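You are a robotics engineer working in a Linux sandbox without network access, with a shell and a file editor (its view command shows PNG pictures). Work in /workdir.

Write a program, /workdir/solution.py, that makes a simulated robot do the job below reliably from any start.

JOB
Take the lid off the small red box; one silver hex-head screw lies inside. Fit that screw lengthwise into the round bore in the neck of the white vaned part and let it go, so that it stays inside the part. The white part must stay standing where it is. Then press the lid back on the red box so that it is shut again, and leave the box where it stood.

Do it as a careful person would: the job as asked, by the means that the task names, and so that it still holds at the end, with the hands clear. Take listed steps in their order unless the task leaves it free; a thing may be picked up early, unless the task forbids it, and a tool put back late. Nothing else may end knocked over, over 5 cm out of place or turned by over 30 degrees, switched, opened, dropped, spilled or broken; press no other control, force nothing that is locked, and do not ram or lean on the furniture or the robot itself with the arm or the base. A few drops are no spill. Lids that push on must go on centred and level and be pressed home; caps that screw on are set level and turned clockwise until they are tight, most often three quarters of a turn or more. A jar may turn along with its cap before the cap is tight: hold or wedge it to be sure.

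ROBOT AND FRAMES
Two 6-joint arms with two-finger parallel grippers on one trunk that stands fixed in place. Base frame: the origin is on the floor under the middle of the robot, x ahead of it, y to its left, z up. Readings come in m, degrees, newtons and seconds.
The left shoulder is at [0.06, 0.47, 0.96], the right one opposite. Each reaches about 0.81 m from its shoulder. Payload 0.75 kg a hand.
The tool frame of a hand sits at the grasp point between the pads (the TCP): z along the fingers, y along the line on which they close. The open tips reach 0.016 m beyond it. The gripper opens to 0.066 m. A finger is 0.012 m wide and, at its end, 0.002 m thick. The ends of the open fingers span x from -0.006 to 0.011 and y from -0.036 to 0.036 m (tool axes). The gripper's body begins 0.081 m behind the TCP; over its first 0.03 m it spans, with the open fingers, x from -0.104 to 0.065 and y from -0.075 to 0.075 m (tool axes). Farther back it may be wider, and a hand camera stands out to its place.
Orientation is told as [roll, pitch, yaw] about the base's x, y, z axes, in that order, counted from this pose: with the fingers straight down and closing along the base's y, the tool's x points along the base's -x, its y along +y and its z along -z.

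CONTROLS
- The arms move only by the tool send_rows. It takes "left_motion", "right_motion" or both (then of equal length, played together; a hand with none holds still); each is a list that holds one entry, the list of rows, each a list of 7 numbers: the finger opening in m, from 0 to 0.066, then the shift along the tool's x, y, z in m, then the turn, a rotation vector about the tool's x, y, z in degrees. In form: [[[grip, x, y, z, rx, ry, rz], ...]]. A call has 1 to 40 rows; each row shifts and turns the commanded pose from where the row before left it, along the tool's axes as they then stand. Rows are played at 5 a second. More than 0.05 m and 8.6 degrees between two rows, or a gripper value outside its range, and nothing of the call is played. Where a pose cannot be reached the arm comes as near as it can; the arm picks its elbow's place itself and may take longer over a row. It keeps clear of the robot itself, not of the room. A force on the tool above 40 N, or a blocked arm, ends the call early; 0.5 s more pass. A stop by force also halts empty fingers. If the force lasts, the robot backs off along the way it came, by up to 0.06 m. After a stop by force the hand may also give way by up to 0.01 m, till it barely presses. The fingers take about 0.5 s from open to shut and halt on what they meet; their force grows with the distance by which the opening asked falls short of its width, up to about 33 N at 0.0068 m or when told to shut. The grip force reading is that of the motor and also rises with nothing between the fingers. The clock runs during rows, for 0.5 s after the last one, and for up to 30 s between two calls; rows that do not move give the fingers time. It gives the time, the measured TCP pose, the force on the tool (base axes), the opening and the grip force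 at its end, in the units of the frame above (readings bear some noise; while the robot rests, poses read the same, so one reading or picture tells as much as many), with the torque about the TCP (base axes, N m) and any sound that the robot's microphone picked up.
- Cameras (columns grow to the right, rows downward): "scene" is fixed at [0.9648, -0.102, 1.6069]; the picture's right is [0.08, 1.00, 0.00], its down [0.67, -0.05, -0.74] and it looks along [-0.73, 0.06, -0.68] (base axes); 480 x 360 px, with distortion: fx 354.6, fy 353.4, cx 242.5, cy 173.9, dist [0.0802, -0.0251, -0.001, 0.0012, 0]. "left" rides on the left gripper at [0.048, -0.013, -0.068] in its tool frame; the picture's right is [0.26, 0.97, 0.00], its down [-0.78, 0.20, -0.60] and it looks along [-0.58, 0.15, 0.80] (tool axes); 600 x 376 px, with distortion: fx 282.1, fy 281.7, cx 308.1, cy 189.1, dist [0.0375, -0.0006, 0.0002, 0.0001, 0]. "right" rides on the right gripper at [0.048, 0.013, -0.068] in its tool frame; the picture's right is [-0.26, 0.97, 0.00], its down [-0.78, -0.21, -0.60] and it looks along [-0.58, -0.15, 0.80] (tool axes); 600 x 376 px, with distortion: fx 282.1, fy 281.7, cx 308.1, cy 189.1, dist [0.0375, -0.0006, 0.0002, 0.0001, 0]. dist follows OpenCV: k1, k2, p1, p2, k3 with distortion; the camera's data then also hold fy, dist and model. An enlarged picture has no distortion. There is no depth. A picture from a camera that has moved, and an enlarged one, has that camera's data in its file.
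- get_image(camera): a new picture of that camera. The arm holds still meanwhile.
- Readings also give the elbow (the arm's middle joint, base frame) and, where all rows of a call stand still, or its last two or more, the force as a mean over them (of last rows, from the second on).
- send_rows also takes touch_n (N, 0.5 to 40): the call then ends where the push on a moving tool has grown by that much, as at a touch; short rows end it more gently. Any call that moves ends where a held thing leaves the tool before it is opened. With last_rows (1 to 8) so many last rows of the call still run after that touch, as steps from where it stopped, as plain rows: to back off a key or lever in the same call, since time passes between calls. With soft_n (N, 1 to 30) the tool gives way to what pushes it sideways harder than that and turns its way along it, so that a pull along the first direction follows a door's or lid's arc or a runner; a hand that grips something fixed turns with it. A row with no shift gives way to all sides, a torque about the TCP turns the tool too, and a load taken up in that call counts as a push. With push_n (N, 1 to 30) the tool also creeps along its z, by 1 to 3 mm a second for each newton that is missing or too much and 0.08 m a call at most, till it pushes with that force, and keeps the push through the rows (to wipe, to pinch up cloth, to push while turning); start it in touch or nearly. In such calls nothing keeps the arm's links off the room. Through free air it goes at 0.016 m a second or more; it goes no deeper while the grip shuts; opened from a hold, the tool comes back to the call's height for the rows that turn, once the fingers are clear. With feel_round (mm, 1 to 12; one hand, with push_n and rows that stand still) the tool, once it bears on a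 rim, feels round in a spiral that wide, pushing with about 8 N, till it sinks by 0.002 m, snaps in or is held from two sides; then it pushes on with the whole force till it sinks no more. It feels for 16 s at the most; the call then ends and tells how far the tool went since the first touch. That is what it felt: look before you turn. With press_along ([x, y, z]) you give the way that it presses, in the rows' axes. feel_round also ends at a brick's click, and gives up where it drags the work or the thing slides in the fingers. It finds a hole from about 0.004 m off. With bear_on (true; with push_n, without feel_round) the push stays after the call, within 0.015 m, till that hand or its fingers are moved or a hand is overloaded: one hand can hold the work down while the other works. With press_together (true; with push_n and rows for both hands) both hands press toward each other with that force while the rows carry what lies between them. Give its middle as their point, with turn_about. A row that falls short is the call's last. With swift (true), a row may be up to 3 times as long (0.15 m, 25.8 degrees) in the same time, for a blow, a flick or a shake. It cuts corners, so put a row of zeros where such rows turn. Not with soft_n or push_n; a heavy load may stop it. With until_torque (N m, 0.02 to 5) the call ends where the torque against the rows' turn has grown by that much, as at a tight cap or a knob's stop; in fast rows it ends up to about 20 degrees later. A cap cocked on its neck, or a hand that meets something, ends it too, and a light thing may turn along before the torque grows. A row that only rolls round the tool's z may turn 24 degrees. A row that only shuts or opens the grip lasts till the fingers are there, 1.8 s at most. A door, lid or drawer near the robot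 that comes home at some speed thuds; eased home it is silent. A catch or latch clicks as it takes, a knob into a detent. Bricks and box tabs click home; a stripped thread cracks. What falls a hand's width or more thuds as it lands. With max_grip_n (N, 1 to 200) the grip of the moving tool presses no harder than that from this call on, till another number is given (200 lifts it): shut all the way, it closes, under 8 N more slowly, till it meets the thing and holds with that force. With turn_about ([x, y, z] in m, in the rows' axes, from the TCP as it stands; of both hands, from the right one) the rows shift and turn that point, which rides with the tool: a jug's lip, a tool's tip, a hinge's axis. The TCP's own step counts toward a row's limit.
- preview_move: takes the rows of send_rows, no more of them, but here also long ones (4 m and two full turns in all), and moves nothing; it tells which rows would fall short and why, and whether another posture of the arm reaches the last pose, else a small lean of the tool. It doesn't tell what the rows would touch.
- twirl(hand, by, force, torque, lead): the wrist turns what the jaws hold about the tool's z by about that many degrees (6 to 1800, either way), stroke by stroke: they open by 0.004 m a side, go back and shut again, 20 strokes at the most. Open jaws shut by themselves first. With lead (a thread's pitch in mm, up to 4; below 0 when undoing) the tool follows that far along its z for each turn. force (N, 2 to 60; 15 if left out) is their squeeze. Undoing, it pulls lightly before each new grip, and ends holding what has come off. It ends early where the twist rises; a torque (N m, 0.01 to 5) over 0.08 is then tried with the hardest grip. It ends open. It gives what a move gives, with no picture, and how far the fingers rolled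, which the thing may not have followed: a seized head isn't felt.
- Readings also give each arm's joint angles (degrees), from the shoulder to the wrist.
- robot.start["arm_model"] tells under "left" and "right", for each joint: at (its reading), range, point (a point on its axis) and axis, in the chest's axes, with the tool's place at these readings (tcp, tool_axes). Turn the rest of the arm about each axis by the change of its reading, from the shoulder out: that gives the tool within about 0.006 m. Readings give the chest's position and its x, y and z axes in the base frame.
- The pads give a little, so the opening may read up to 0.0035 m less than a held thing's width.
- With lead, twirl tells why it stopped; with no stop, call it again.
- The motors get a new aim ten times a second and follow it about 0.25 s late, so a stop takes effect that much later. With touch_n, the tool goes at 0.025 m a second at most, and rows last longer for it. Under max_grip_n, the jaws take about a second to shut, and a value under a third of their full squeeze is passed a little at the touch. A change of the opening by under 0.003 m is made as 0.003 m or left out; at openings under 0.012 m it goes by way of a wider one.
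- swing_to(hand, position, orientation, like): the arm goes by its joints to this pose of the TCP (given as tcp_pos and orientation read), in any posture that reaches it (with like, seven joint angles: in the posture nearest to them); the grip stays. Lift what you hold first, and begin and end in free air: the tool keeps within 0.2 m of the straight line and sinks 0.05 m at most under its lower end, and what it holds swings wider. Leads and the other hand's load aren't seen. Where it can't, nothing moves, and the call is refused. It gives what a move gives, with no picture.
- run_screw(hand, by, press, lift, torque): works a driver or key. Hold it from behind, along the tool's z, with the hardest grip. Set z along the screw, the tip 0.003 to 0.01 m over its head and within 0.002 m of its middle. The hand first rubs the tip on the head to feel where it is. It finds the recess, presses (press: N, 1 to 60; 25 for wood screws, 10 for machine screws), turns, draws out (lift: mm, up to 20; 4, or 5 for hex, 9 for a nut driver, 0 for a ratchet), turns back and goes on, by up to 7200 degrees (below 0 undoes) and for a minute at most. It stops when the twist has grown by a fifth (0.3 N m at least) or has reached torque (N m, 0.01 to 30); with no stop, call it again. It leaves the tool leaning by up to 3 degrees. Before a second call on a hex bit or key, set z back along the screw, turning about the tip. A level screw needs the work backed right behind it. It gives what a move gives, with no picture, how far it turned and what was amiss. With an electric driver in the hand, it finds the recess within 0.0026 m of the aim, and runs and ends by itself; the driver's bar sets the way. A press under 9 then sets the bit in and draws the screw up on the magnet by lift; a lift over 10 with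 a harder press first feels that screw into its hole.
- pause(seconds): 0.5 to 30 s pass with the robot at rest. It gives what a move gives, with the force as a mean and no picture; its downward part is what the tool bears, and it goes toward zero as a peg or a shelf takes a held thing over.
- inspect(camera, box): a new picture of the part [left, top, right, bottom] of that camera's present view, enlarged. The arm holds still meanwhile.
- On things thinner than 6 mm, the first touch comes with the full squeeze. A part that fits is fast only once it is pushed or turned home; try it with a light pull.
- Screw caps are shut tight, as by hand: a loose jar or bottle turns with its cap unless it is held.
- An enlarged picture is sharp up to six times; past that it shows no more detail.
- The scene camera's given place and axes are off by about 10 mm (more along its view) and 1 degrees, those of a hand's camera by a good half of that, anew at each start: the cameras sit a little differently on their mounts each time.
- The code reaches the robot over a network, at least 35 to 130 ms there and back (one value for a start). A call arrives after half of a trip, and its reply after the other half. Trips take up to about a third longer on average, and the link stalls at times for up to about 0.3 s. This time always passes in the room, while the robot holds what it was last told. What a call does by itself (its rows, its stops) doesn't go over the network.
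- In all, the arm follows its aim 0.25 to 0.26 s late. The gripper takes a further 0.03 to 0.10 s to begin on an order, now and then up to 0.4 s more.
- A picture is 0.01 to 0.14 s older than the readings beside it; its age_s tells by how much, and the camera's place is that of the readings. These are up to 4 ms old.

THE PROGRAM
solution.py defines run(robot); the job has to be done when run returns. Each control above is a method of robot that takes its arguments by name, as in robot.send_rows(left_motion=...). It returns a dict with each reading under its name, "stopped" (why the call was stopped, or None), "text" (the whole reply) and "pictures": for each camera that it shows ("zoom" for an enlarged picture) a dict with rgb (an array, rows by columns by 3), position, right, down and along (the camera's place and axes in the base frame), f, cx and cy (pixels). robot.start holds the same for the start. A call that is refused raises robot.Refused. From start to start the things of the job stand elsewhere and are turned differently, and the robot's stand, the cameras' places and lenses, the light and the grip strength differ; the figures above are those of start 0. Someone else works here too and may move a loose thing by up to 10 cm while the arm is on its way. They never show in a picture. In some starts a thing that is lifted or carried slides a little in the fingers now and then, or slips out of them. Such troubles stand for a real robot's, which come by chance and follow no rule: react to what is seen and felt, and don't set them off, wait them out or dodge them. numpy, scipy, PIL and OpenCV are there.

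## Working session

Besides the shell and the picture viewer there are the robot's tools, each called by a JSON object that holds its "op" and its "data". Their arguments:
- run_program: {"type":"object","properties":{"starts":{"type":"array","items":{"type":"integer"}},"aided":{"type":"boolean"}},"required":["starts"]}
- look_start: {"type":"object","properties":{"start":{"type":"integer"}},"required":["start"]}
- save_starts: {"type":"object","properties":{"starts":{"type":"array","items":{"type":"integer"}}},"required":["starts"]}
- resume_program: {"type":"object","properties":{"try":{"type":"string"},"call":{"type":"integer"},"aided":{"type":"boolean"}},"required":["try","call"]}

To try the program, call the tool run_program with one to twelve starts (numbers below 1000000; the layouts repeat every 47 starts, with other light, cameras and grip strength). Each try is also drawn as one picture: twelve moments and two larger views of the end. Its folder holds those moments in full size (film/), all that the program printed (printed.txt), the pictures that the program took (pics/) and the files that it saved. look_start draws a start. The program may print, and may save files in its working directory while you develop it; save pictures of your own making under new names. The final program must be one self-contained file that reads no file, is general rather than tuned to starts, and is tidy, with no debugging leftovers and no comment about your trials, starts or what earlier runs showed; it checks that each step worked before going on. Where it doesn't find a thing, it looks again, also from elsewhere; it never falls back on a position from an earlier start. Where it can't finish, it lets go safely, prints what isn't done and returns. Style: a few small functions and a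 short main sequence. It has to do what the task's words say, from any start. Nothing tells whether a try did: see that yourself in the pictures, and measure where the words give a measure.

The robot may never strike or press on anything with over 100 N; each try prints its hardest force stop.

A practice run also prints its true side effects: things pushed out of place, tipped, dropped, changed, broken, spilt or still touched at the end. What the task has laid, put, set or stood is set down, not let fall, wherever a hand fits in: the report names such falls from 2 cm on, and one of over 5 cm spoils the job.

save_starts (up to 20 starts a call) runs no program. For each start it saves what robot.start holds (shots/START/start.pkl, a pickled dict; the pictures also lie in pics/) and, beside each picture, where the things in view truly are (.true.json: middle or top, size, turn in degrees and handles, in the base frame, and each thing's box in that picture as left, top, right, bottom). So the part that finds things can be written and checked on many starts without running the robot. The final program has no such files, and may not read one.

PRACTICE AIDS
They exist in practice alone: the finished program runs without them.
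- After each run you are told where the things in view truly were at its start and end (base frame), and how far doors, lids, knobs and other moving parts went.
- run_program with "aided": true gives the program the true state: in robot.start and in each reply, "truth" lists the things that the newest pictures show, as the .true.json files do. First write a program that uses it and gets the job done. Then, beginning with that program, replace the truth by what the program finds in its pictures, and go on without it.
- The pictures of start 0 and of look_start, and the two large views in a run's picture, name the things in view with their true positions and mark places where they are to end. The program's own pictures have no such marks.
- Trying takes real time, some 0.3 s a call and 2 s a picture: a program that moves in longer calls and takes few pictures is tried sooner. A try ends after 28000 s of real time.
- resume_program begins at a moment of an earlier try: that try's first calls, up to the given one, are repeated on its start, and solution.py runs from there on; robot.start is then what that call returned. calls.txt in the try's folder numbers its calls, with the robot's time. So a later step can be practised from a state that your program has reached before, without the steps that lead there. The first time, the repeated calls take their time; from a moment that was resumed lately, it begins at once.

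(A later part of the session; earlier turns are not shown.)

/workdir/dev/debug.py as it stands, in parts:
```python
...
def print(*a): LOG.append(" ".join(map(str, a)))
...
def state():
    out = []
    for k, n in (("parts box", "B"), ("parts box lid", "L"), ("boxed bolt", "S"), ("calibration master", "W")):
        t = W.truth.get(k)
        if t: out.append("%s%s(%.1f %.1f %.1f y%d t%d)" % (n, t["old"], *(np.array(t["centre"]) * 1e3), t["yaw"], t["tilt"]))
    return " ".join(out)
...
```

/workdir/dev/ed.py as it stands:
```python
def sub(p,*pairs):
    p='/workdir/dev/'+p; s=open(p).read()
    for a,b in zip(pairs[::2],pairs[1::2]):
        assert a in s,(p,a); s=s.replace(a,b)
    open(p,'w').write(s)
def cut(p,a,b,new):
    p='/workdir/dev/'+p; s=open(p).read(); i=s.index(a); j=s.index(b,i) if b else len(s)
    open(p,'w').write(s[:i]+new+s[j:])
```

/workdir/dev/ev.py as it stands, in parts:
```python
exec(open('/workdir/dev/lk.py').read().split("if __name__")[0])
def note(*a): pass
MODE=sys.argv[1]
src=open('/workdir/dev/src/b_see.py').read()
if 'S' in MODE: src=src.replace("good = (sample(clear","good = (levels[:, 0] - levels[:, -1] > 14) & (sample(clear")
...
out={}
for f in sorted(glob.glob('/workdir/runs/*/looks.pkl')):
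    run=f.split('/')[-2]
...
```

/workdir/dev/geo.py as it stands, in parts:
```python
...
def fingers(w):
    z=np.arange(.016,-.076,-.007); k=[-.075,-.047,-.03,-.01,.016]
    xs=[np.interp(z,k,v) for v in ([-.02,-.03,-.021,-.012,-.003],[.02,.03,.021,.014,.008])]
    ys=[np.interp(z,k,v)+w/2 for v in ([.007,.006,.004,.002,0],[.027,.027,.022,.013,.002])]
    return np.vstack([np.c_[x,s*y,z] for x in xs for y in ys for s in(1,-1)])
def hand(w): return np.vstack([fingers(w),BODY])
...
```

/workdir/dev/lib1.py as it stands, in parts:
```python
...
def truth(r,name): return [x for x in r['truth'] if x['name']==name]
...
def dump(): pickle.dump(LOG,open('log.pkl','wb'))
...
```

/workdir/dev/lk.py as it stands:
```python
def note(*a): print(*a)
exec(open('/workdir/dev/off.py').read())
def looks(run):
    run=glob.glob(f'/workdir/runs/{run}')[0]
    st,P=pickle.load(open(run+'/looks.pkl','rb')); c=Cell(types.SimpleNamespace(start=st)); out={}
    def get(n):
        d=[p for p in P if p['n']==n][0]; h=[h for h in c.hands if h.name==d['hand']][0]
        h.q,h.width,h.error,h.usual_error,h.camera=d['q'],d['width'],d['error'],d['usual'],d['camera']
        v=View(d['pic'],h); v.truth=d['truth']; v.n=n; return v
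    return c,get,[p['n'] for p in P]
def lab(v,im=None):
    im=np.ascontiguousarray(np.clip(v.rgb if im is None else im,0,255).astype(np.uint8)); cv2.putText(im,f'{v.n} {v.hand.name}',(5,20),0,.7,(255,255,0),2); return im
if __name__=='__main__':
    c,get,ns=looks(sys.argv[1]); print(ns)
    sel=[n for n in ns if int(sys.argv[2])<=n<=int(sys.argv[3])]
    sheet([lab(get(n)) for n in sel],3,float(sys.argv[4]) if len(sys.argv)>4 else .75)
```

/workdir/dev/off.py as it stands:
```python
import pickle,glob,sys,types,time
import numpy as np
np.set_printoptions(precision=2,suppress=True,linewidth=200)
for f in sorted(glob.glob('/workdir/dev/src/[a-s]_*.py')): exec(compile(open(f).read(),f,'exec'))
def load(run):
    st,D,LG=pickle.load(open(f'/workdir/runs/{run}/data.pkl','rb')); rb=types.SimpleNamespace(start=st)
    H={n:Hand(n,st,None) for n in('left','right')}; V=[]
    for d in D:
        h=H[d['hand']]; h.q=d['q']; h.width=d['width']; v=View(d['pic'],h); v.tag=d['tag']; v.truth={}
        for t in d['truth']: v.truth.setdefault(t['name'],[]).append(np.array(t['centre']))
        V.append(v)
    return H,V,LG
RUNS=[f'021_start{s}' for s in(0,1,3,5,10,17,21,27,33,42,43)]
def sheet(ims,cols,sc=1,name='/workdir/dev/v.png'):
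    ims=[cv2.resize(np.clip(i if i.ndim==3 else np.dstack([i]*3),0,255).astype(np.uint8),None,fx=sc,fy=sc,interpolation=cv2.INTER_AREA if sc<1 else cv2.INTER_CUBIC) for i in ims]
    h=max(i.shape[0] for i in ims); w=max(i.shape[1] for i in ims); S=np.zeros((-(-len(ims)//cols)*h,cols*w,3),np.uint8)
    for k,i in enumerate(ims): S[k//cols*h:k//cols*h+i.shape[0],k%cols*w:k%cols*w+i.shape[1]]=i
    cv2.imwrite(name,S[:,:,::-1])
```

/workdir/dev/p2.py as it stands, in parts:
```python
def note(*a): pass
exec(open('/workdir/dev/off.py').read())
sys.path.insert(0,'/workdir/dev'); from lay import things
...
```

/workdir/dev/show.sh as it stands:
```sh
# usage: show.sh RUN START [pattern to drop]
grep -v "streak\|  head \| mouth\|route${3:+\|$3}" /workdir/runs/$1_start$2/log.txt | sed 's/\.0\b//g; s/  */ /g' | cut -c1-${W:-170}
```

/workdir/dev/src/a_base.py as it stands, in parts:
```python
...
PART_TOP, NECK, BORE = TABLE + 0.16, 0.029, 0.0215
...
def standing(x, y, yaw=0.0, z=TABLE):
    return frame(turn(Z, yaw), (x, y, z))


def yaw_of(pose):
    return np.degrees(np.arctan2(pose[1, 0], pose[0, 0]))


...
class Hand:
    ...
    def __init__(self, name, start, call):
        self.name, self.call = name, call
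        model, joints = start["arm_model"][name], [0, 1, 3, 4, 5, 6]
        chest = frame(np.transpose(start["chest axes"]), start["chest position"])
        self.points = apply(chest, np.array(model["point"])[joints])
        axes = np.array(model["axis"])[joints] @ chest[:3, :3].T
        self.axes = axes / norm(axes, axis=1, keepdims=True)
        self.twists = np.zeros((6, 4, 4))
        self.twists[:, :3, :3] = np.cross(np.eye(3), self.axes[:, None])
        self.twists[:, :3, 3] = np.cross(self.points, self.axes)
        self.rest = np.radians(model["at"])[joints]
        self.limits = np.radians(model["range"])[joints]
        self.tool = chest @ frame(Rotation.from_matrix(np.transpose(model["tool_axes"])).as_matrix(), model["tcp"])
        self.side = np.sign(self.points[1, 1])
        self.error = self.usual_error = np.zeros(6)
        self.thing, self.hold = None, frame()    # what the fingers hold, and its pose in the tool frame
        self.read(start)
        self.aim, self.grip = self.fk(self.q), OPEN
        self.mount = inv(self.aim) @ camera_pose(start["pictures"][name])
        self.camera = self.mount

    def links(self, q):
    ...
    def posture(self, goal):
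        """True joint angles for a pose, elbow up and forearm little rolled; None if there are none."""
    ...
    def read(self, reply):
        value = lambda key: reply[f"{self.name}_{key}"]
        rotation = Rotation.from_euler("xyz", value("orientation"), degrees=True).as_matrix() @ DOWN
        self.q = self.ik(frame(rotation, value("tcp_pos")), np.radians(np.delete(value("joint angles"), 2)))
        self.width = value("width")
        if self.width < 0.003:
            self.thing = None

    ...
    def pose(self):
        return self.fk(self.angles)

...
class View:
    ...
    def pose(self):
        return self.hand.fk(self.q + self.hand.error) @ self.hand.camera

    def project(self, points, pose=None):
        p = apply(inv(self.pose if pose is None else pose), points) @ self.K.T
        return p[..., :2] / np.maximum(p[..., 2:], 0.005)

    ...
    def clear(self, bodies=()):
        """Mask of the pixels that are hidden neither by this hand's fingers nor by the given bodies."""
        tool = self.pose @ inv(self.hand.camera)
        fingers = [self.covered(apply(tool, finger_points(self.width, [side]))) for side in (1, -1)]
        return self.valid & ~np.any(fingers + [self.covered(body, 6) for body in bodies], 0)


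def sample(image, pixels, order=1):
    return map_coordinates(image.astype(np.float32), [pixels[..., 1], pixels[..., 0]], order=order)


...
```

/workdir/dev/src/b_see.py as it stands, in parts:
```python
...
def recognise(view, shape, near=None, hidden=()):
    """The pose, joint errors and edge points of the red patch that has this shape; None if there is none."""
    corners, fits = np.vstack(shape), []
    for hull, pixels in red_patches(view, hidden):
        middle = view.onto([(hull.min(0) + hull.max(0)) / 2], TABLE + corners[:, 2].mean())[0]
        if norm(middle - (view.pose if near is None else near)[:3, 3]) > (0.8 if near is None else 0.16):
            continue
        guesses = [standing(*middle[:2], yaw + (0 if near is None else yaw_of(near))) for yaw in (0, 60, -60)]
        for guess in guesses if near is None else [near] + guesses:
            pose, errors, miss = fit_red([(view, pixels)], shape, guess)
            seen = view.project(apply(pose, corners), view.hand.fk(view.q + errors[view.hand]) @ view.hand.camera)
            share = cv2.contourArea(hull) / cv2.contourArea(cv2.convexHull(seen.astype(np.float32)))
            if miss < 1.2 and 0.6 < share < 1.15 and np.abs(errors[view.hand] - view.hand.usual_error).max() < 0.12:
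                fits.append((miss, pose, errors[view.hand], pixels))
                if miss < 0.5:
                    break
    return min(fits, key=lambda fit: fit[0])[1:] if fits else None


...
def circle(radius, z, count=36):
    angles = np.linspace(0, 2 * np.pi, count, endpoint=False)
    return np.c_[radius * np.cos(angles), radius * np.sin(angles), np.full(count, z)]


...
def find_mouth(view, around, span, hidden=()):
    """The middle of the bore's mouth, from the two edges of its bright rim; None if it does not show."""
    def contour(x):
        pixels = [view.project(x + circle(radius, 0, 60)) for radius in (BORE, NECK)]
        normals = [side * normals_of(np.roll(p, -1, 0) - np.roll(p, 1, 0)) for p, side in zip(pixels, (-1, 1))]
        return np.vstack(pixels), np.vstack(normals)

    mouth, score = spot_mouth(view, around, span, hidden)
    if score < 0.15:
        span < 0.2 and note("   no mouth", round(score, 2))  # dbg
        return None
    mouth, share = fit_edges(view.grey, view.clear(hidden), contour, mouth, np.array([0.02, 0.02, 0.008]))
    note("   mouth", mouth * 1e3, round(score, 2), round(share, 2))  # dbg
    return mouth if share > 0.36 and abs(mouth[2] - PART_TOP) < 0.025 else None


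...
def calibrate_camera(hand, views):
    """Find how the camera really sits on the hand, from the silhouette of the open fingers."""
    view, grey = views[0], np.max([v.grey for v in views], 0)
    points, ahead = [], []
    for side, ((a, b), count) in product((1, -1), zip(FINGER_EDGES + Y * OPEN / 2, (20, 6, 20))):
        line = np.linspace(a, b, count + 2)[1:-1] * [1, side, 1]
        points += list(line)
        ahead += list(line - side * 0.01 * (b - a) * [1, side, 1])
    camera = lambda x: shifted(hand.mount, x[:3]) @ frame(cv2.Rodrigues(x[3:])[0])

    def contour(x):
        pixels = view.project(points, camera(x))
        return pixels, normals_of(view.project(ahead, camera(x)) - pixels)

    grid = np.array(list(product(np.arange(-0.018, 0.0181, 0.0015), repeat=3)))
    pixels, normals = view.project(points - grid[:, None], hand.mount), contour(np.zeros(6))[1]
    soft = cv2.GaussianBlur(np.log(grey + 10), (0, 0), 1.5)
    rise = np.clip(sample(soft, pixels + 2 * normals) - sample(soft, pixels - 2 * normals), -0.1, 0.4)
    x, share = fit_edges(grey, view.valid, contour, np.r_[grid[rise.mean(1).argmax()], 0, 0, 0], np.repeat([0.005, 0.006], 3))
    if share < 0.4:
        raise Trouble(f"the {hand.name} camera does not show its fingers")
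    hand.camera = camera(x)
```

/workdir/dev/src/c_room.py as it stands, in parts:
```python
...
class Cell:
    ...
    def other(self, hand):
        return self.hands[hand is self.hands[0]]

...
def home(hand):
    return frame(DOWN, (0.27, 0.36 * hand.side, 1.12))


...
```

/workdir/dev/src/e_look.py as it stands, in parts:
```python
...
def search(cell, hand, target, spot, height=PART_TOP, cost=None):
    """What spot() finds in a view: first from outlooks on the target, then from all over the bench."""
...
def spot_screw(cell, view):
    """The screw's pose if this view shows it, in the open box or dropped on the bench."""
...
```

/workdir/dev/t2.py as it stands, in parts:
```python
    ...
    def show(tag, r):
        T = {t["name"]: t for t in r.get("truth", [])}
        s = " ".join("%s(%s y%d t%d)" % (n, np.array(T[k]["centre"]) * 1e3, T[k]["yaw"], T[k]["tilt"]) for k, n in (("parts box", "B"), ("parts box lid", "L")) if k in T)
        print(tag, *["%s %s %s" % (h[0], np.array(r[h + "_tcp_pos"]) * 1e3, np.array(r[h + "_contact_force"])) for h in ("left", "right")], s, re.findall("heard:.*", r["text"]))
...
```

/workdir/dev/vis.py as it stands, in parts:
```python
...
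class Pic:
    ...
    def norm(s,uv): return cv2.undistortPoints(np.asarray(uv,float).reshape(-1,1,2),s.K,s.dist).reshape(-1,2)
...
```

```bash
cd /workdir && cat > /tmp/w4.py <<'E'
exec(open('/workdir/dev/off.py').read())
D=pickle.load(open('/tmp/w2.pkl','rb'))
f=lambda d:(d['b75']-d['ar'])+(d['rim']-d['ar'])
W=sorted([d for d in D if d['kind']=='W' and not np.isnan(f(d))],key=f)[:16]; C=sorted([d for d in D if d['kind']=='C'],key=f)[::-1][:16]
ims=[]
for d in W+C:
    im=np.ascontiguousarray(d['crop']); cv2.putText(im,'%s %s %d'%(d['kind'],d['run'].replace('_start','_'),d['n']),(2,12),0,.45,(255,255,0),1); cv2.putText(im,'%.2f %.2f s%.2f'%(d['b75']-d['ar'],d['rim']-d['ar'],d['score']),(2,172),0,.45,(0,255,0),1); ims.append(im)
sheet(ims,8,1)
E
python3 /tmp/w4.py
```

```text
(no output)
```

View /workdir/dev/v.png

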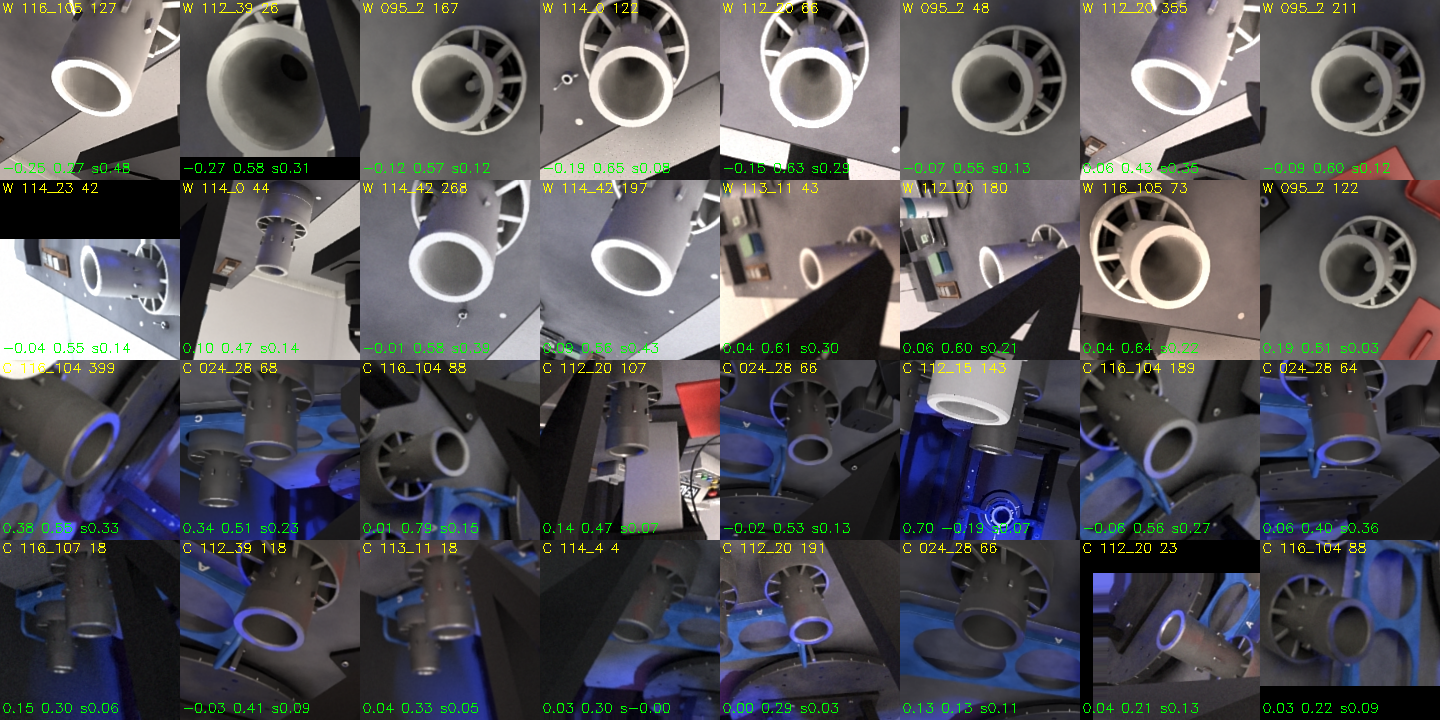

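```bash
cd /workdir && cat > /tmp/w5.py <<'E'
exec(open('/workdir/dev/lk.py').read().split("if __name__")[0].replace("print(*a)","pass"))
D=pickle.load(open('/tmp/w2.pkl','rb'))
run=None; R={}
for d in D:
    if d['run']!=run:
        run=d['run']; c,get,ns=looks(run)
        ref={}
        for n in ns[:6]:
            v=get(n); ref.setdefault(v.hand.name,[]).append(np.median(np.log(v.rgb.min(2)+15)[v.clear()]))
    v=get(d['n']); v.hand.error,v.hand.camera=d['err'],d['cam']
    px=v.project(d['m']+circle((NECK+BORE)/2,0,36)); ok=sample(v.clear(),px,0)>0
    d['abs']=np.percentile(np.log(sample(v.rgb.min(2),px)[ok]+15),[25,50,75]); d['hand']=v.hand.name; d['ref']=np.median(ref[v.hand.name])
    R.setdefault((run,v.hand.name),[]).append(d)
for k,ds in R.items():
    w=np.array([d['abs'][1] for d in ds if d['kind']=='W']); cc=np.array([d['abs'][1] for d in ds if d['kind']=='C'])
    if len(w): print(k[0],k[1][0],'ref %.2f'%ds[0]['ref'],'W',np.percentile(w,[0,50,100]),'C',np.sort(cc)[::-1][:3])
pickle.dump(D,open('/tmp/w2.pkl','wb'))
E
python3 /tmp/w5.py
```

```text
114_start0 l ref 4.72 W [5.26 5.53 5.6 ] C [4.81 4.78 4.68]
114_start0 r ref 4.64 W [5.29 5.29 5.29] C [4.63 4.56]
095_start2 l ref 4.54 W [5.   5.31 5.55] C []
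095_start2 r ref 4.38 W [5.34 5.44 5.45] C []
114_start4 l ref 4.59 W [5.07 5.36 5.5 ] C [4.59 4.55 4.54]
110_start6 l ref 4.64 W [5.28 5.42 5.56] C [4.77 4.61]
110_start6 r ref 4.56 W [5.44 5.58 5.59] C [4.62 4.61]
113_start11 l ref 4.67 W [5.33 5.5  5.58] C [4.71 4.48]
113_start11 r ref 4.50 W [5.45 5.51 5.53] C [4.63 4.61]
112_start20 l ref 4.93 W [5.59 5.59 5.6 ] C [4.94 4.9  4.88]
112_start20 r ref 4.81 W [5.59 5.59 5.6 ] C [4.92 4.91 4.9 ]
114_start24 l ref 4.64 W [5.22 5.45 5.57] C [4.63 4.61]
113_start27 l ref 4.88 W [5.55 5.56 5.59] C []
113_start27 r ref 4.70 W [5.51 5.6  5.6 ] C []
112_start39 l ref 4.55 W [5.2  5.39 5.52] C [4.61 4.58 4.55]
112_start39 r ref 4.46 W [5.4  5.45 5.49] C [4.74 4.55 4.52]
116_start96 l ref 4.73 W [5.35 5.51 5.6 ] C []
116_start96 r ref 4.62 W [5.49 5.53 5.57] C []
116_start104 l ref 4.70 W [5.22 5.46 5.55] C [4.73 4.69 4.68]
116_start104 r ref 4.52 W [5.51 5.51 5.51] C [5.05 5.01 4.78]
116_start106 l ref 4.71 W [5.09 5.36 5.48] C []
116_start106 r ref 4.55 W [5.36 5.46 5.55] C []
110_start1 l ref 4.60 W [5.3  5.33 5.45] C [4.41]
110_start1 r ref 4.62 W [5.44 5.59 5.6 ] C [4.76 4.71 4.71]
109_start3 l ref 4.86 W [5.48 5.52 5.55] C []
109_start3 r ref 4.74 W [5.54 5.6  5.6 ] C [4.66]
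114_start5 l ref 4.83 W [5.44 5.59 5.6 ] C []
114_start5 r ref 4.54 W [5.4  5.45 5.51] C []
113_start10 l ref 4.75 W [5.47 5.54 5.6 ] C [4.76 4.7  4.59]
113_start10 r ref 4.60 W [5.37 5.47 5.58] C [4.69 4.65 4.61]
112_start15 l ref 4.55 W [5.1  5.39 5.56] C [4.59 4.52 4.47]
112_start15 r ref 4.53 W [5.44 5.5  5.56] C [4.53 4.47 4.45]
114_start23 l ref 4.91 W [5.34 5.58 5.6 ] C []
114_start23 r ref 4.71 W [5.59 5.59 5.59] C []
023_start25 r ref 4.70 W [5.42 5.49 5.6 ] C [4.76]
023_start25 l ref 4.96 W [5.51 5.59 5.6 ] C [4.69]
024_start28 l ref 4.80 W [5.55 5.57 5.59] C [4.72]
024_start28 r ref 4.56 W [5.37 5.38 5.38] C [4.75 4.68 4.64]
114_start42 r ref 4.76 W [5.54 5.59 5.6 ] C []
114_start42 l ref 4.79 W [5.41 5.54 5.6 ] C []
116_start103 l ref 4.47 W [5.18 5.26 5.26] C []
116_start103 r ref 4.60 W [5.41 5.59 5.6 ] C []
116_start105 l ref 4.70 W [5.41 5.49 5.56] C [4.7  4.68]
116_start105 r ref 4.58 W [5.52 5.54 5.6 ] C [4.57]
116_start107 l ref 4.63 W [5.32 5.34 5.4 ] C [4.45 4.31]
116_start107 r ref 4.27 W [5.11 5.32 5.38] C [4.35 4.29 4.26]
```

```bash
cd /workdir && python3 - <<'E'
exec(open('/workdir/dev/ed.py').read())
sub('src/b_see.py','''    """The middle of the bore's mouth, from the two edges of its bright rim; None if it does not show."""''',
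'''    """The middle of the bore's mouth, from the two edges of its bright rim; None if it does not show.
    The dark castings have the same shape, so a mouth in a new place counts only if its rim is white."""''')
sub('src/b_see.py','''    if score < 0.15:
        span''','''    if score < 0.05:
        span''')
sub('src/b_see.py','''    note("   mouth", mouth * 1e3, round(score, 2), round(share, 2))  # dbg
    return mouth if share > 0.36 and abs(mouth[2] - PART_TOP) < 0.025 else None''',
'''    white = np.median(sample(view.rgb.min(2), view.project(mouth + circle((NECK + BORE) / 2, 0)))) > view.hand.white
    note("   mouth", mouth * 1e3, round(score, 2), round(share, 2), white)  # dbg
    return mouth if share > 0.36 and abs(mouth[2] - PART_TOP) < 0.025 and (white or norm((mouth - around)[:2]) < 0.022) else None''')
sub('src/b_see.py','''    hand.camera = camera(x)''','''    hand.camera = camera(x)
    hand.white = min(1.73 * np.median([np.median(v.rgb.min(2)[v.clear()]) for v in views]) + 11, 205)''')
sub('src/b_see.py','''"""Find how the camera really sits on the hand, from the silhouette of the open fingers."""''','''"""Find how the camera really sits on the hand, from the silhouette of the open fingers, and what it shows as white."""''')
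sub('src/a_base.py','''        self.camera = self.mount
''','''        self.camera, self.white = self.mount, 0
''')
E
cat > /tmp/w6.py <<'E'
exec(open('/workdir/dev/lk.py').read().split("if __name__")[0].replace("print(*a)","pass"))
import os
runs=sorted(os.path.basename(os.path.dirname(p)) for p in glob.glob('/workdir/runs/*/looks.pkl')); last={}
for r in runs:
    if os.path.getsize(f'/workdir/runs/{r}/looks.pkl')>1.5e7: last[int(r.split('start')[1])]=r
rng=np.random.default_rng(1); tot=np.zeros((2,4),int)
for s,r in sorted(last.items())[int(sys.argv[1])::2]:
    c,get,ns=looks(r); cal={}
    for n in ns[::-1]:
        v=get(n); cal.setdefault(v.hand.name,(v.hand.usual_error,v.hand.camera))
    for h in c.hands: h.white=min(1.73*np.median([np.median(v.rgb.min(2)[v.clear()]) for v in map(get,ns[:6]) if v.hand is h])+11,205)
    for n in ns:
        v=get(n); h=v.hand
        if not np.any(h.usual_error): h.error=h.usual_error=cal[h.name][0]; h.camera=cal[h.name][1]
        w=v.truth.get('calibration master')
        if not w: continue
        m=np.r_[w['centre'][:2],PART_TOP]; px=v.project(m[None])[0]
        vis=15<px[0]<585 and 15<px[1]<360 and v.clear()[int(px[1]),int(px[0])] and not w['old']
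        for k,(around,span) in enumerate(((m,.14),(m+np.r_[rng.uniform(.03,.08)*rng.choice([-1,1],2),0],.3))):
            f=find_mouth(v,around,span)
            bad=f is not None and norm((f-m)[:2])>.025
            tot[k]+=[1,vis,f is not None and not bad,bad]
            if bad: print('BAD',r,n,k,f,m,w['old'])
print(tot)
E
(python3 /tmp/w6.py 0 & python3 /tmp/w6.py 1; wait) 2>&1 | tail -30; cat runs/11[0-6]_*/log.txt runs/11[0-3]*/printed.txt 2>/dev/null | grep " located" | python3 -c "
import sys,re,numpy as np
v=[max(abs(float(x)) for x in re.findall(r'\[([^\]]*)\]',l)[1].split()) for l in sys.stdin]; print(len(v),np.percentile(v,[50,90,99]),sorted(v)[-8:])"
```

```text
BAD 114_start5 36 1 [0.72 0.46 0.92] [0.38 0.31 0.94] 
BAD 114_start23 45 0 [0.34 0.27 0.95] [0.47 0.23 0.94] 
BAD 116_start107 35 1 [ 0.39 -0.12  0.94] [0.5  0.14 0.94] 
[[411 161 148   1]
 [411 161 146   2]]
BAD 095_start2 38 1 [0.7  0.37 0.93] [0.47 0.25 0.94] 
BAD 095_start2 44 0 [0.57 0.11 0.96] [0.47 0.25 0.94] 
BAD 113_start11 35 0 [0.36 0.1  0.95] [0.38 0.12 0.94] 
BAD 113_start11 35 1 [0.36 0.1  0.95] [0.38 0.12 0.94] 
BAD 112_start39 33 1 [0.53 0.28 0.95] [0.33 0.11 0.94] 
BAD 116_start104 45 1 [0.3  0.05 0.94] [0.52 0.1  0.94] 
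[[543 192 174   2]
 [543 192 165   4]]
294 [0.4 0.8 2.6] [1.5, 1.5, 2.2, 2.6, 2.6, 2.6, 2.6, 6.7]
```

```bash
cd /workdir && python3 - <<'E'
exec(open('/workdir/dev/ed.py').read())
sub('src/b_see.py','''    return mouth if share > 0.36 and abs(mouth[2] - PART_TOP) < 0.025 and (white or norm((mouth - around)[:2]) < 0.022) else None''',
'''    likely = norm((mouth - around)[:2]) < 0.022 or (white and score > 0.15 and share > 0.45)
    return mouth if likely and share > 0.36 and abs(mouth[2] - PART_TOP) < 0.025 else None''')
E
(python3 /tmp/w6.py 0 & python3 /tmp/w6.py 1; wait) 2>&1 | tail -30; grep " located" runs/11[0-6]_*/printed.txt | grep -v 116_start104 | grep -e "[ -]2\.[0-9] .*off" | grep -e "\] [-0-9.]* \[.*2\.[26].*\] (" | cut -c1-170
```

```text
BAD 114_start5 36 1 [0.72 0.46 0.92] [0.38 0.31 0.94] 
BAD 116_start107 35 1 [ 0.39 -0.12  0.94] [0.5  0.14 0.94] 
[[411 161 148   0]
 [411 161 131   2]]
BAD 095_start2 38 1 [0.7  0.37 0.93] [0.47 0.25 0.94] 
[[543 192 173   0]
 [543 192 148   1]]
runs/112_start11/printed.txt:392   located box left [-3.2 -2.4] 0.3 [-0.6  0.   0.4  2.6  0.1  2.4] ('off', array([-1.2,  0.7]))
runs/112_start11/printed.txt:446   located box left [ 0.1 -0.6] -0.1 [-0.6 -0.   0.5  2.6  0.2  2.4] ('off', array([-1.1,  0.1]))
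runs/112_start11/printed.txt:500   located box left [0.6 1.1] 0.0 [-0.6  0.1  0.4  2.6  0.   2.4] ('off', array([-0.5,  1.2]))
runs/112_start20/printed.txt:351   located box right [9.4 3.6] 0.8 [ 0.   0.1 -0.1 -0.5 -2.2 -0. ] ('off', array([8., 3.]))
runs/113_start5/printed.txt:333   located box left [9.4 7.8] -5.7 [ 0.2  0.3  0.3 -2.6  0.3 -0.2] ('off', array([16.1, 15.2]))
```

```bash
cd /workdir && python3 - <<'E'
exec(open('/workdir/dev/ed.py').read())
sub('src/b_see.py','''    corners, fits = np.vstack(shape), []
''','''    corners, fits, leeway = np.vstack(shape), [], 0.055 if view.hand.usual_error.any() else 0.12
''')
sub('src/b_see.py','''view.hand.usual_error).max() < 0.12:''','''view.hand.usual_error).max() < leeway:''')
E
cat > /tmp/a.py <<'E'
exec(open('/workdir/dev/lk.py').read().split("if __name__")[0])
c,get,ns=looks('116_start104'); c.free,c.tall=pickle.load(open('/tmp/m104.pkl','rb'))
c.mouth=np.array([.52,.105,PART_TOP]); c.shut=False; c.lid=standing(.377,.17,0); ims=[]
for h in c.hands: h.q=h.posture(home(h))
for n in [n for n in ns if 130<=n<=323]:
    v=get(n); v.hand.error=v.hand.usual_error; c.box=standing(.382,.012,0)
    o=c.other(v.hand); o.q=o.posture(home(o))
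    t=v.truth['boxed bolt']; L=[]
    def note(*a): L.append(' '.join(map(str,a)))
    s=spot_screw(c,v); px=v.project(np.array([t['centre']]))[0]
    vis=0<px[0]<599 and 0<px[1]<375 and v.clear()[int(px[1]),int(px[0])]
    if vis or s is not None:
        print(n,v.hand.name,px.round(),'dist %.2f'%norm(v.pose[:3,3]-t['centre']),None if s is None else ((s[:2,3]-t['centre'][:2])*1e3,round(yaw_of(s))),np.degrees(np.abs(v.hand.error-v.hand.usual_error).max()).round(1),L)
        p=px.astype(int); im=np.ascontiguousarray(np.pad(v.rgb,((70,70),(70,70),(0,0)))[p[1]:p[1]+140,p[0]:p[0]+140].astype(np.uint8)); cv2.putText(im,str(n),(2,12),0,.45,(255,255,0),1); ims.append(im)
sheet(ims,9,1.1)
E
python3 /tmp/a.py | cut -c1-200
```

```text
132 left [250. 188.] dist 0.31 None 0.5 []
138 left [282.  34.] dist 0.46 None 0.2 ['   streak 0.0441 0.0052 103', '   head 0.81']
149 right [307. 158.] dist 0.42 (array([6.43, 7.25]), -176) 0.0 ['   streak 0.049 0.0051 123', '   head 0.03']
151 right [391. 141.] dist 0.42 None 0.7 ['   streak 0.0484 0.0044 128', '   head -1.34']
157 right [363. 146.] dist 0.17 (array([4.75, 4.98]), -178) 0.0 ['   streak 0.0527 0.0049 835', '   head 0.39']
165 left [266. 201.] dist 0.33 None 0.7 []
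182 right [298. 173.] dist 0.42 (array([-11.08,  24.6 ]), -177) 2.4 ['   streak 0.0478 0.0049 126', '   head 0.01']
184 right [390. 140.] dist 0.42 None 1.2 ['   streak 0.0474 0.0049 138', '   head -1.36']
193 right [349. 153.] dist 0.18 (array([4.62, 4.59]), -179) 0.0 ['   streak 0.052 0.0047 694', '   head 0.19']
222 left [250. 186.] dist 0.31 None 0.8 []
239 right [306. 161.] dist 0.41 (array([-17.31,  28.48]), 3) 3.0 ['   streak 0.0483 0.0045 133', '   head -0.26']
241 right [397. 126.] dist 0.41 None 1.1 ['   streak 0.039 0.0045 114']
243 right [506.  99.] dist 0.46 (array([ 3.11, 13.44]), 5) 0.0 ['   streak 0.0492 0.0049 181', '   head 0.18']
246 right [274.  72.] dist 0.15 (array([5.64, 6.24]), -176) 0.2 ['   streak 0.0531 0.005 1144', '   head -0.37']
253 left [245. 176.] dist 0.29 None 0.4 []
256 left [290.  34.] dist 0.44 None 0.2 ['   streak 0.0315 0.0052 83']
259 left [335.  95.] dist 0.45 None 0.0 []
270 right [303. 162.] dist 0.41 (array([-14.  ,  24.95]), -177) 2.9 ['   streak 0.0497 0.0046 136', '   head 0.07']
272 right [396. 126.] dist 0.41 None 1.7 ['   streak 0.0348 0.0049 112']
274 right [505.  98.] dist 0.46 (array([ 3.29, 14.09]), 4) 0.0 ['   streak 0.0487 0.0051 185', '   head -0.11']
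278 right [357. 150.] dist 0.18 None 0.0 ['   streak 0.0511 0.0048 745', '   head -1.27']
284 right [380. 174.] dist 0.24 (array([6.04, 5.04]), -177) 0.0 ['   streak 0.0098 0.007 228', '   streak 0.052 0.0049 439', '   head 0.32']
286 right [211. 124.] dist 0.22 (array([-8.32,  5.96]), 180) 2.9 ['   streak 0.0093 0.0064 125', '   streak 0.0549 0.0072 608', '   head -1.62']
290 right [340. 126.] dist 0.16 (array([4.65, 8.34]), 0) 0.0 ['   streak 0.0512 0.0046 903', '   head -1.03']
298 left [250. 180.] dist 0.29 None 0.5 []
301 left [286.  34.] dist 0.44 None 0.1 []
304 left [333.  91.] dist 0.46 None 0.0 []
315 right [312. 147.] dist 0.41 (array([6.3 , 7.16]), -177) 0.0 ['   streak 0.0498 0.0046 127', '   head 0.12']
317 right [403. 124.] dist 0.41 None 0.4 ['   streak 0.0343 0.0046 104']
319 right [506. 100.] dist 0.46 (array([ 3.1, 13.2]), 5) 0.0 ['   streak 0.05 0.0052 192', '   head -0.09']
323 right [353. 154.] dist 0.18 None 0.0 ['   streak 0.0517 0.0047 703', '   head -1.29']
```

View /workdir/dev/v.png

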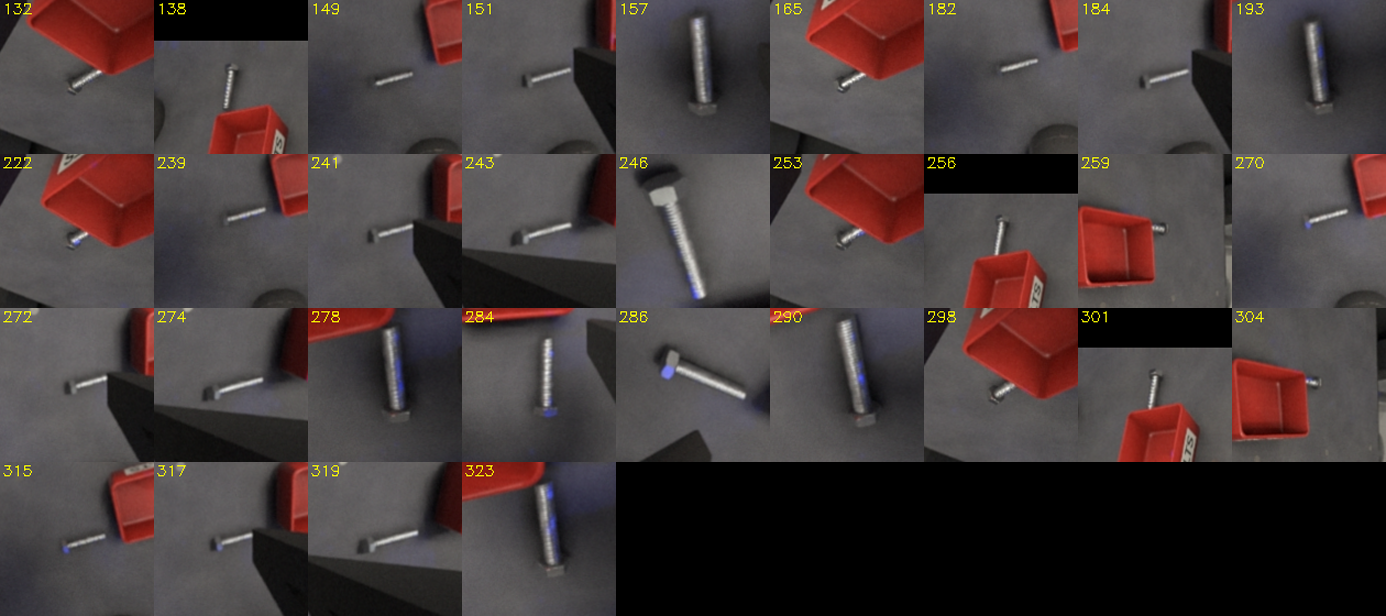

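```bash
cd /workdir && python3 - <<'E'
import glob,re,numpy as np
for f in sorted(glob.glob('/workdir/runs/11[0-6]_*/printed.txt')):
    L=open(f).read().splitlines(); B=lambda l:np.array(re.search(r'B~?\((\S+) (\S+) (\S+)',l).groups(),float)
    rounds=[]
    for l in L:
        if 'pry from' in l: rounds.append([B(l)])
        elif re.search(r'\d+ +(pry|drawn|drawing|lifted)',l) and rounds: rounds[-1].append(B(l))
    if rounds:
        b0=rounds[0][0]; print(f.split('/')[3].replace('start',''),' | '.join('%d:%.0f'%(len(r)-3,max(np.linalg.norm((b-b0)[:2]) for b in r)) for r in rounds),end=';  ')
E
echo; W=140 bash dev/show.sh 116 96 | grep "pry\|draw\|lifted\|plan\|pop"
```

```text
110_0 1:10;  110_1 1:5;  110_20 7:25 | 7:24 | 7:23 | 7:27 | 2:16;  110_27 2:13;  110_4 3:13;  110_6 1:9;  112_11 1:9;  112_15 3:11;  112_20 5:19;  112_23 1:11;  112_27 1:12;  112_39 3:14;  113_10 1:9;  113_11 4:13;  113_23 3:16;  113_24 7:21 | 1:11;  113_27 5:14;  113_5 4:36;  114_0 3:11;  114_23 4:15;  114_24 4:10;  114_4 3:9;  114_42 5:7;  114_5 4:9;  116_103 7:23;  116_104 3:8;  116_105 6:9;  116_106 5:12;  116_107 9:19 | 6:13;  116_96 5:10;  
 49 plan left [ 40.5 50.2 81.7 -77.6 -46.7 140.7] 70 0
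 84 pry from B(431 110 809 y-90 t0) L(431 110 842 y-90 t0) W(466 252 860 y-6 t0)
 85 pry 5 0 4 [ 0.7 -0.4 -0.8] B(431 110 809 y-90 t0) L(431 110 842 y-90 t0) W(466.
 86 pry 8 0 4 [ 4.3 -4. 2.1] B(434 113 810 y-90 t0) L(434 113 843 y-90 t0) W(466.
 87 pry 9 0 4 [ 6. -6.2 4. ] B(436 115 810 y-90 t0) L(435 115 843 y-90 t0) W(466.
 TEXT 88 heard: pop
 88 pry 9 0 3 [14.3 -0.7 7.6] B(435 119 802 y-90 t0) L(433 112 844 y-90 t0) W(466.
 88 drawing back B(435 119 802 y-90 t0) L(433 112 844 y-90 t0) W(466.
 90 drawn back B(439 110 802 y-88 t0) L(432 110 845 y-90 t0) W(466.
 92 lifted B(439 110 802 y-88 t0) L(432 110 872 y-90 t1) W(466 252 860 y-6 t0)
```

```bash
cd /workdir && cat > solution.py <<'E'
def run(robot):
    for cam in ("scene", "right", "left"):
        r = robot.get_image(camera=cam)
        print(cam, [(t["name"], t["centre"], t["yaw"], t["tilt"]) for t in r["truth"] if t["name"].startswith(("parts", "calib"))])
    print({k: v for k, v in robot.start.items() if "tcp" in k or "orient" in k})
E
```

```text
(no output)
```

{"op": "resume_program", "data": {"try": "115_start96", "call": 105, "aided": true}}

```text
start 96: the program ran to its end; ended at 258 s after 3 calls; force stops 0; side effects: red box/cap is still touched; picture: runs/117_start96/film.png
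truly, at the start (base frame, m): parts box middle [0.43, 0.11, 0.802], turned -90.0 degrees; calibration master middle [0.466, 0.252, 0.86], turned -6.0 degrees; data plug middle [0.6, 0.276, 1.226], turned -120.0 degrees; green data cable middle [0.604, 0.341, 1.241]; grey trigger cable middle [0.604, 0.332, 1.27]; trigger plug middle [0.609, 0.281, 1.268], turned -120.0 degrees; camera box data socket middle [0.629, 0.259, 1.226], slid to -0.0 (shut 0.0, open 0.0); parts box lid middle [0.43, 0.11, 0.835], turned -90.0 degrees; wing nut middle [0.37, 0.46, 0.79], turned -90.0 degrees
truly, at the end (base frame, m): parts box middle [0.455, 0.144, 0.802], turned -87.0 degrees; boxed bolt middle [0.454, 0.157, 0.793], turned -88.0 degrees; calibration master middle [0.466, 0.252, 0.86], turned -6.0 degrees; parts box lid middle [0.451, 0.137, 0.846], turned -88.0 degrees; swirler casting middle [0.62, 0.005, 0.86], turned -170.0 degrees; swirler casting middle [0.61, -0.135, 0.86], turned 170.0 degrees; data plug middle [0.6, 0.276, 1.226], turned -120.0 degrees; camera box data socket middle [0.629, 0.259, 1.226], slid to -0.0 (shut 0.0, open 0.0); blue component rack middle [0.785, -0.185, 0.83], turned -90.0 degrees
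truly, parts that move: camera box data socket slides from 0 (shut) to 0 (open) mm: -0 at the start, -0 to -0 on the way, -0 at the end
scene [('parts box', [0.455, 0.144, 0.802], -87.0, 0), ('calibration master', [0.466, 0.252, 0.86], -6.0, 0), ('parts box lid', [0.451, 0.137, 0.846], -88.0, 2)]
right [('parts box', [0.455, 0.144, 0.802], -87.0, 0), ('calibration master', [0.466, 0.252, 0.86], -6.0, 0), ('parts box lid', [0.451, 0.137, 0.846], -88.0, 2)]
left [('parts box', [0.455, 0.144, 0.802], -87.0, 0), ('calibration master', [0.466, 0.252, 0.86], -6.0, 0), ('parts box lid', [0.451, 0.137, 0.846], -88.0, 2)]
{'left_tcp_pos': [0.4564, 0.1373, 0.8574], 'left_orientation': [5.7, -2.7, -3.7], 'right_tcp_pos': [0.4342, 0.0854, 0.8489], 'right_orientation': [70.3, 2.0, 0.4]}
```

{"op": "resume_program", "data": {"try": "115_start96", "call": 111, "aided": true}}

```text
start 96: the program ran to its end; ended at 279 s after 3 calls; force stops 0; side effects: red box/cap is still touched; picture: runs/118_start96/film.png
truly, at the start (base frame, m): parts box middle [0.43, 0.11, 0.802], turned -90.0 degrees; calibration master middle [0.466, 0.252, 0.86], turned -6.0 degrees; data plug middle [0.6, 0.276, 1.226], turned -120.0 degrees; green data cable middle [0.604, 0.341, 1.241]; grey trigger cable middle [0.604, 0.332, 1.27]; trigger plug middle [0.609, 0.281, 1.268], turned -120.0 degrees; camera box data socket middle [0.629, 0.259, 1.226], slid to -0.0 (shut 0.0, open 0.0); parts box lid middle [0.43, 0.11, 0.835], turned -90.0 degrees; wing nut middle [0.37, 0.46, 0.79], turned -90.0 degrees
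truly, at the end (base frame, m): parts box middle [0.46, 0.113, 0.802], turned -80.0 degrees; calibration master middle [0.466, 0.259, 0.86], turned -6.0 degrees; parts box lid middle [0.464, 0.155, 0.871], turned -86.0 degrees; swirler casting middle [0.62, 0.005, 0.86], turned -170.0 degrees; swirler casting middle [0.61, -0.135, 0.86], turned 170.0 degrees; data plug middle [0.6, 0.276, 1.226], turned -120.0 degrees; camera box data socket middle [0.629, 0.259, 1.226], slid to -0.0 (shut 0.0, open 0.0); black scanner lead middle [0.712, 0.497, 0.937]; green data cable middle [0.604, 0.341, 1.241]; trigger plug middle [0.609, 0.281, 1.268], turned -120.0 degrees; grey trigger cable middle [0.604, 0.332, 1.27]
truly, parts that move: camera box data socket slides from 0 (shut) to 0 (open) mm: -0 at the start, -0 to -0 on the way, -0 at the end
scene [('parts box', [0.46, 0.113, 0.802], -80.0, 0), ('calibration master', [0.466, 0.259, 0.86], -6.0, 0), ('parts box lid', [0.464, 0.155, 0.871], -86.0, 4)]
right [('parts box', [0.46, 0.113, 0.802], -80.0, 0), ('calibration master', [0.466, 0.259, 0.86], -6.0, 0), ('parts box lid', [0.464, 0.155, 0.871], -86.0, 4)]
left [('parts box', [0.46, 0.113, 0.802], -80.0, 0), ('calibration master', [0.466, 0.259, 0.86], -6.0, 0), ('parts box lid', [0.464, 0.155, 0.871], -86.0, 4)]
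{'left_tcp_pos': [0.4687, 0.1553, 0.8819], 'left_orientation': [7.3, -2.9, -1.6], 'right_tcp_pos': [0.2745, -0.355, 1.1248], 'right_orientation': [0.7, -1.7, -0.6]}
```

{"op": "resume_program", "data": {"try": "115_start96", "call": 112, "aided": true}}

```text
start 96: the program ran to its end; ended at 280 s after 3 calls; force stops 0; side effects: red box/cap is still touched; picture: runs/119_start96/film.png
truly, at the start (base frame, m): parts box middle [0.43, 0.11, 0.802], turned -90.0 degrees; calibration master middle [0.466, 0.252, 0.86], turned -6.0 degrees; data plug middle [0.6, 0.276, 1.226], turned -120.0 degrees; green data cable middle [0.604, 0.341, 1.241]; grey trigger cable middle [0.604, 0.332, 1.27]; trigger plug middle [0.609, 0.281, 1.268], turned -120.0 degrees; camera box data socket middle [0.629, 0.259, 1.226], slid to -0.0 (shut 0.0, open 0.0); parts box lid middle [0.43, 0.11, 0.835], turned -90.0 degrees; wing nut middle [0.37, 0.46, 0.79], turned -90.0 degrees
truly, at the end (base frame, m): parts box middle [0.46, 0.113, 0.802], turned -80.0 degrees; calibration master middle [0.466, 0.259, 0.86], turned -6.0 degrees; parts box lid middle [0.464, 0.155, 0.871], turned -86.0 degrees; swirler casting middle [0.62, 0.005, 0.86], turned -170.0 degrees; swirler casting middle [0.61, -0.135, 0.86], turned 170.0 degrees; data plug middle [0.6, 0.276, 1.226], turned -120.0 degrees; camera box data socket middle [0.629, 0.259, 1.226], slid to -0.0 (shut 0.0, open 0.0); black scanner lead middle [0.712, 0.497, 0.937]; green data cable middle [0.604, 0.341, 1.241]; trigger plug middle [0.609, 0.281, 1.268], turned -120.0 degrees; grey trigger cable middle [0.604, 0.332, 1.27]
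truly, parts that move: camera box data socket slides from 0 (shut) to 0 (open) mm: -0 at the start, -0 to -0 on the way, -0 at the end
scene [('parts box', [0.46, 0.113, 0.802], -80.0, 0), ('calibration master', [0.466, 0.259, 0.86], -6.0, 0), ('parts box lid', [0.464, 0.155, 0.871], -86.0, 4)]
right [('parts box', [0.46, 0.113, 0.802], -80.0, 0), ('calibration master', [0.466, 0.259, 0.86], -6.0, 0), ('parts box lid', [0.464, 0.155, 0.871], -86.0, 4)]
left [('parts box', [0.46, 0.113, 0.802], -80.0, 0), ('calibration master', [0.466, 0.259, 0.86], -6.0, 0), ('parts box lid', [0.464, 0.155, 0.871], -86.0, 4)]
{'left_tcp_pos': [0.4687, 0.1552, 0.8822], 'left_orientation': [7.2, -2.9, -1.6], 'right_tcp_pos': [0.2739, -0.3559, 1.125], 'right_orientation': [0.6, -1.6, -0.7]}
```

{"op": "resume_program", "data": {"try": "115_start96", "call": 108, "aided": true}}

```text
start 96: the program ran to its end; ended at 261 s after 3 calls; force stops 0; side effects: red box/cap is still touched; picture: runs/120_start96/film.png
truly, at the start (base frame, m): parts box middle [0.43, 0.11, 0.802], turned -90.0 degrees; calibration master middle [0.466, 0.252, 0.86], turned -6.0 degrees; data plug middle [0.6, 0.276, 1.226], turned -120.0 degrees; green data cable middle [0.604, 0.341, 1.241]; grey trigger cable middle [0.604, 0.332, 1.27]; trigger plug middle [0.609, 0.281, 1.268], turned -120.0 degrees; camera box data socket middle [0.629, 0.259, 1.226], slid to -0.0 (shut 0.0, open 0.0); parts box lid middle [0.43, 0.11, 0.835], turned -90.0 degrees; wing nut middle [0.37, 0.46, 0.79], turned -90.0 degrees
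truly, at the end (base frame, m): parts box middle [0.46, 0.113, 0.802], turned -80.0 degrees; boxed bolt middle [0.457, 0.126, 0.793], turned -80.0 degrees; calibration master middle [0.466, 0.252, 0.86], turned -6.0 degrees; parts box lid middle [0.451, 0.136, 0.846], turned -88.0 degrees; swirler casting middle [0.62, 0.005, 0.86], turned -170.0 degrees; swirler casting middle [0.61, -0.135, 0.86], turned 170.0 degrees; blue component rack middle [0.785, -0.185, 0.83], turned -90.0 degrees; data plug middle [0.6, 0.276, 1.226], turned -120.0 degrees; camera box data socket middle [0.629, 0.259, 1.226], slid to -0.0 (shut 0.0, open 0.0)
truly, parts that move: camera box data socket slides from 0 (shut) to 0 (open) mm: -0 at the start, -0 to -0 on the way, -0 at the end
scene [('parts box', [0.46, 0.113, 0.802], -80.0, 0), ('calibration master', [0.466, 0.252, 0.86], -6.0, 0), ('parts box lid', [0.451, 0.136, 0.846], -88.0, 2)]
right [('parts box', [0.46, 0.113, 0.802], -80.0, 0), ('calibration master', [0.466, 0.252, 0.86], -6.0, 0), ('parts box lid', [0.451, 0.136, 0.846], -88.0, 2)]
left [('parts box', [0.46, 0.113, 0.802], -80.0, 0), ('calibration master', [0.466, 0.252, 0.86], -6.0, 0), ('parts box lid', [0.451, 0.136, 0.846], -88.0, 2)]
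{'left_tcp_pos': [0.4557, 0.1363, 0.8574], 'left_orientation': [5.6, -2.7, -3.7], 'right_tcp_pos': [0.4448, 0.0443, 0.8492], 'right_orientation': [68.8, 1.4, 0.0]}
```

{"op": "resume_program", "data": {"try": "115_start96", "call": 96, "aided": true}}

```text
start 96: the program ran to its end; ended at 248 s after 3 calls; force stops 0; side effects: red box/cap is still touched; picture: runs/121_start96/film.png
truly, at the start (base frame, m): parts box middle [0.43, 0.11, 0.802], turned -90.0 degrees; calibration master middle [0.466, 0.252, 0.86], turned -6.0 degrees; data plug middle [0.6, 0.276, 1.226], turned -120.0 degrees; green data cable middle [0.604, 0.341, 1.241]; grey trigger cable middle [0.604, 0.332, 1.27]; trigger plug middle [0.609, 0.281, 1.268], turned -120.0 degrees; camera box data socket middle [0.629, 0.259, 1.226], slid to -0.0 (shut 0.0, open 0.0); parts box lid middle [0.43, 0.11, 0.835], turned -90.0 degrees; wing nut middle [0.37, 0.46, 0.79], turned -90.0 degrees
truly, at the end (base frame, m): parts box middle [0.45, 0.134, 0.814], turned -88.0 degrees; calibration master middle [0.466, 0.252, 0.86], turned -6.0 degrees; parts box lid middle [0.449, 0.133, 0.847], turned -88.0 degrees; swirler casting middle [0.62, 0.005, 0.86], turned -170.0 degrees; swirler casting middle [0.61, -0.135, 0.86], turned 170.0 degrees; blue component rack middle [0.785, -0.185, 0.83], turned -90.0 degrees; data plug middle [0.6, 0.276, 1.226], turned -120.0 degrees; camera box data socket middle [0.629, 0.259, 1.226], slid to -0.0 (shut 0.0, open 0.0)
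truly, parts that move: camera box data socket slides from 0 (shut) to 0 (open) mm: -0 at the start, -0 to -0 on the way, -0 at the end
scene [('parts box', [0.45, 0.134, 0.814], -88.0, 2), ('calibration master', [0.466, 0.252, 0.86], -6.0, 0), ('parts box lid', [0.449, 0.133, 0.847], -88.0, 2)]
right [('parts box', [0.45, 0.134, 0.814], -88.0, 2), ('calibration master', [0.466, 0.252, 0.86], -6.0, 0), ('parts box lid', [0.449, 0.133, 0.847], -88.0, 2)]
left [('parts box', [0.45, 0.134, 0.814], -88.0, 2), ('calibration master', [0.466, 0.252, 0.86], -6.0, 0), ('parts box lid', [0.449, 0.133, 0.847], -88.0, 2)]
{'left_tcp_pos': [0.4542, 0.1334, 0.8575], 'left_orientation': [5.3, -2.7, -3.8], 'right_tcp_pos': [0.4216, 0.0265, 0.8256], 'right_orientation': [68.9, 1.9, 0.1]}
```

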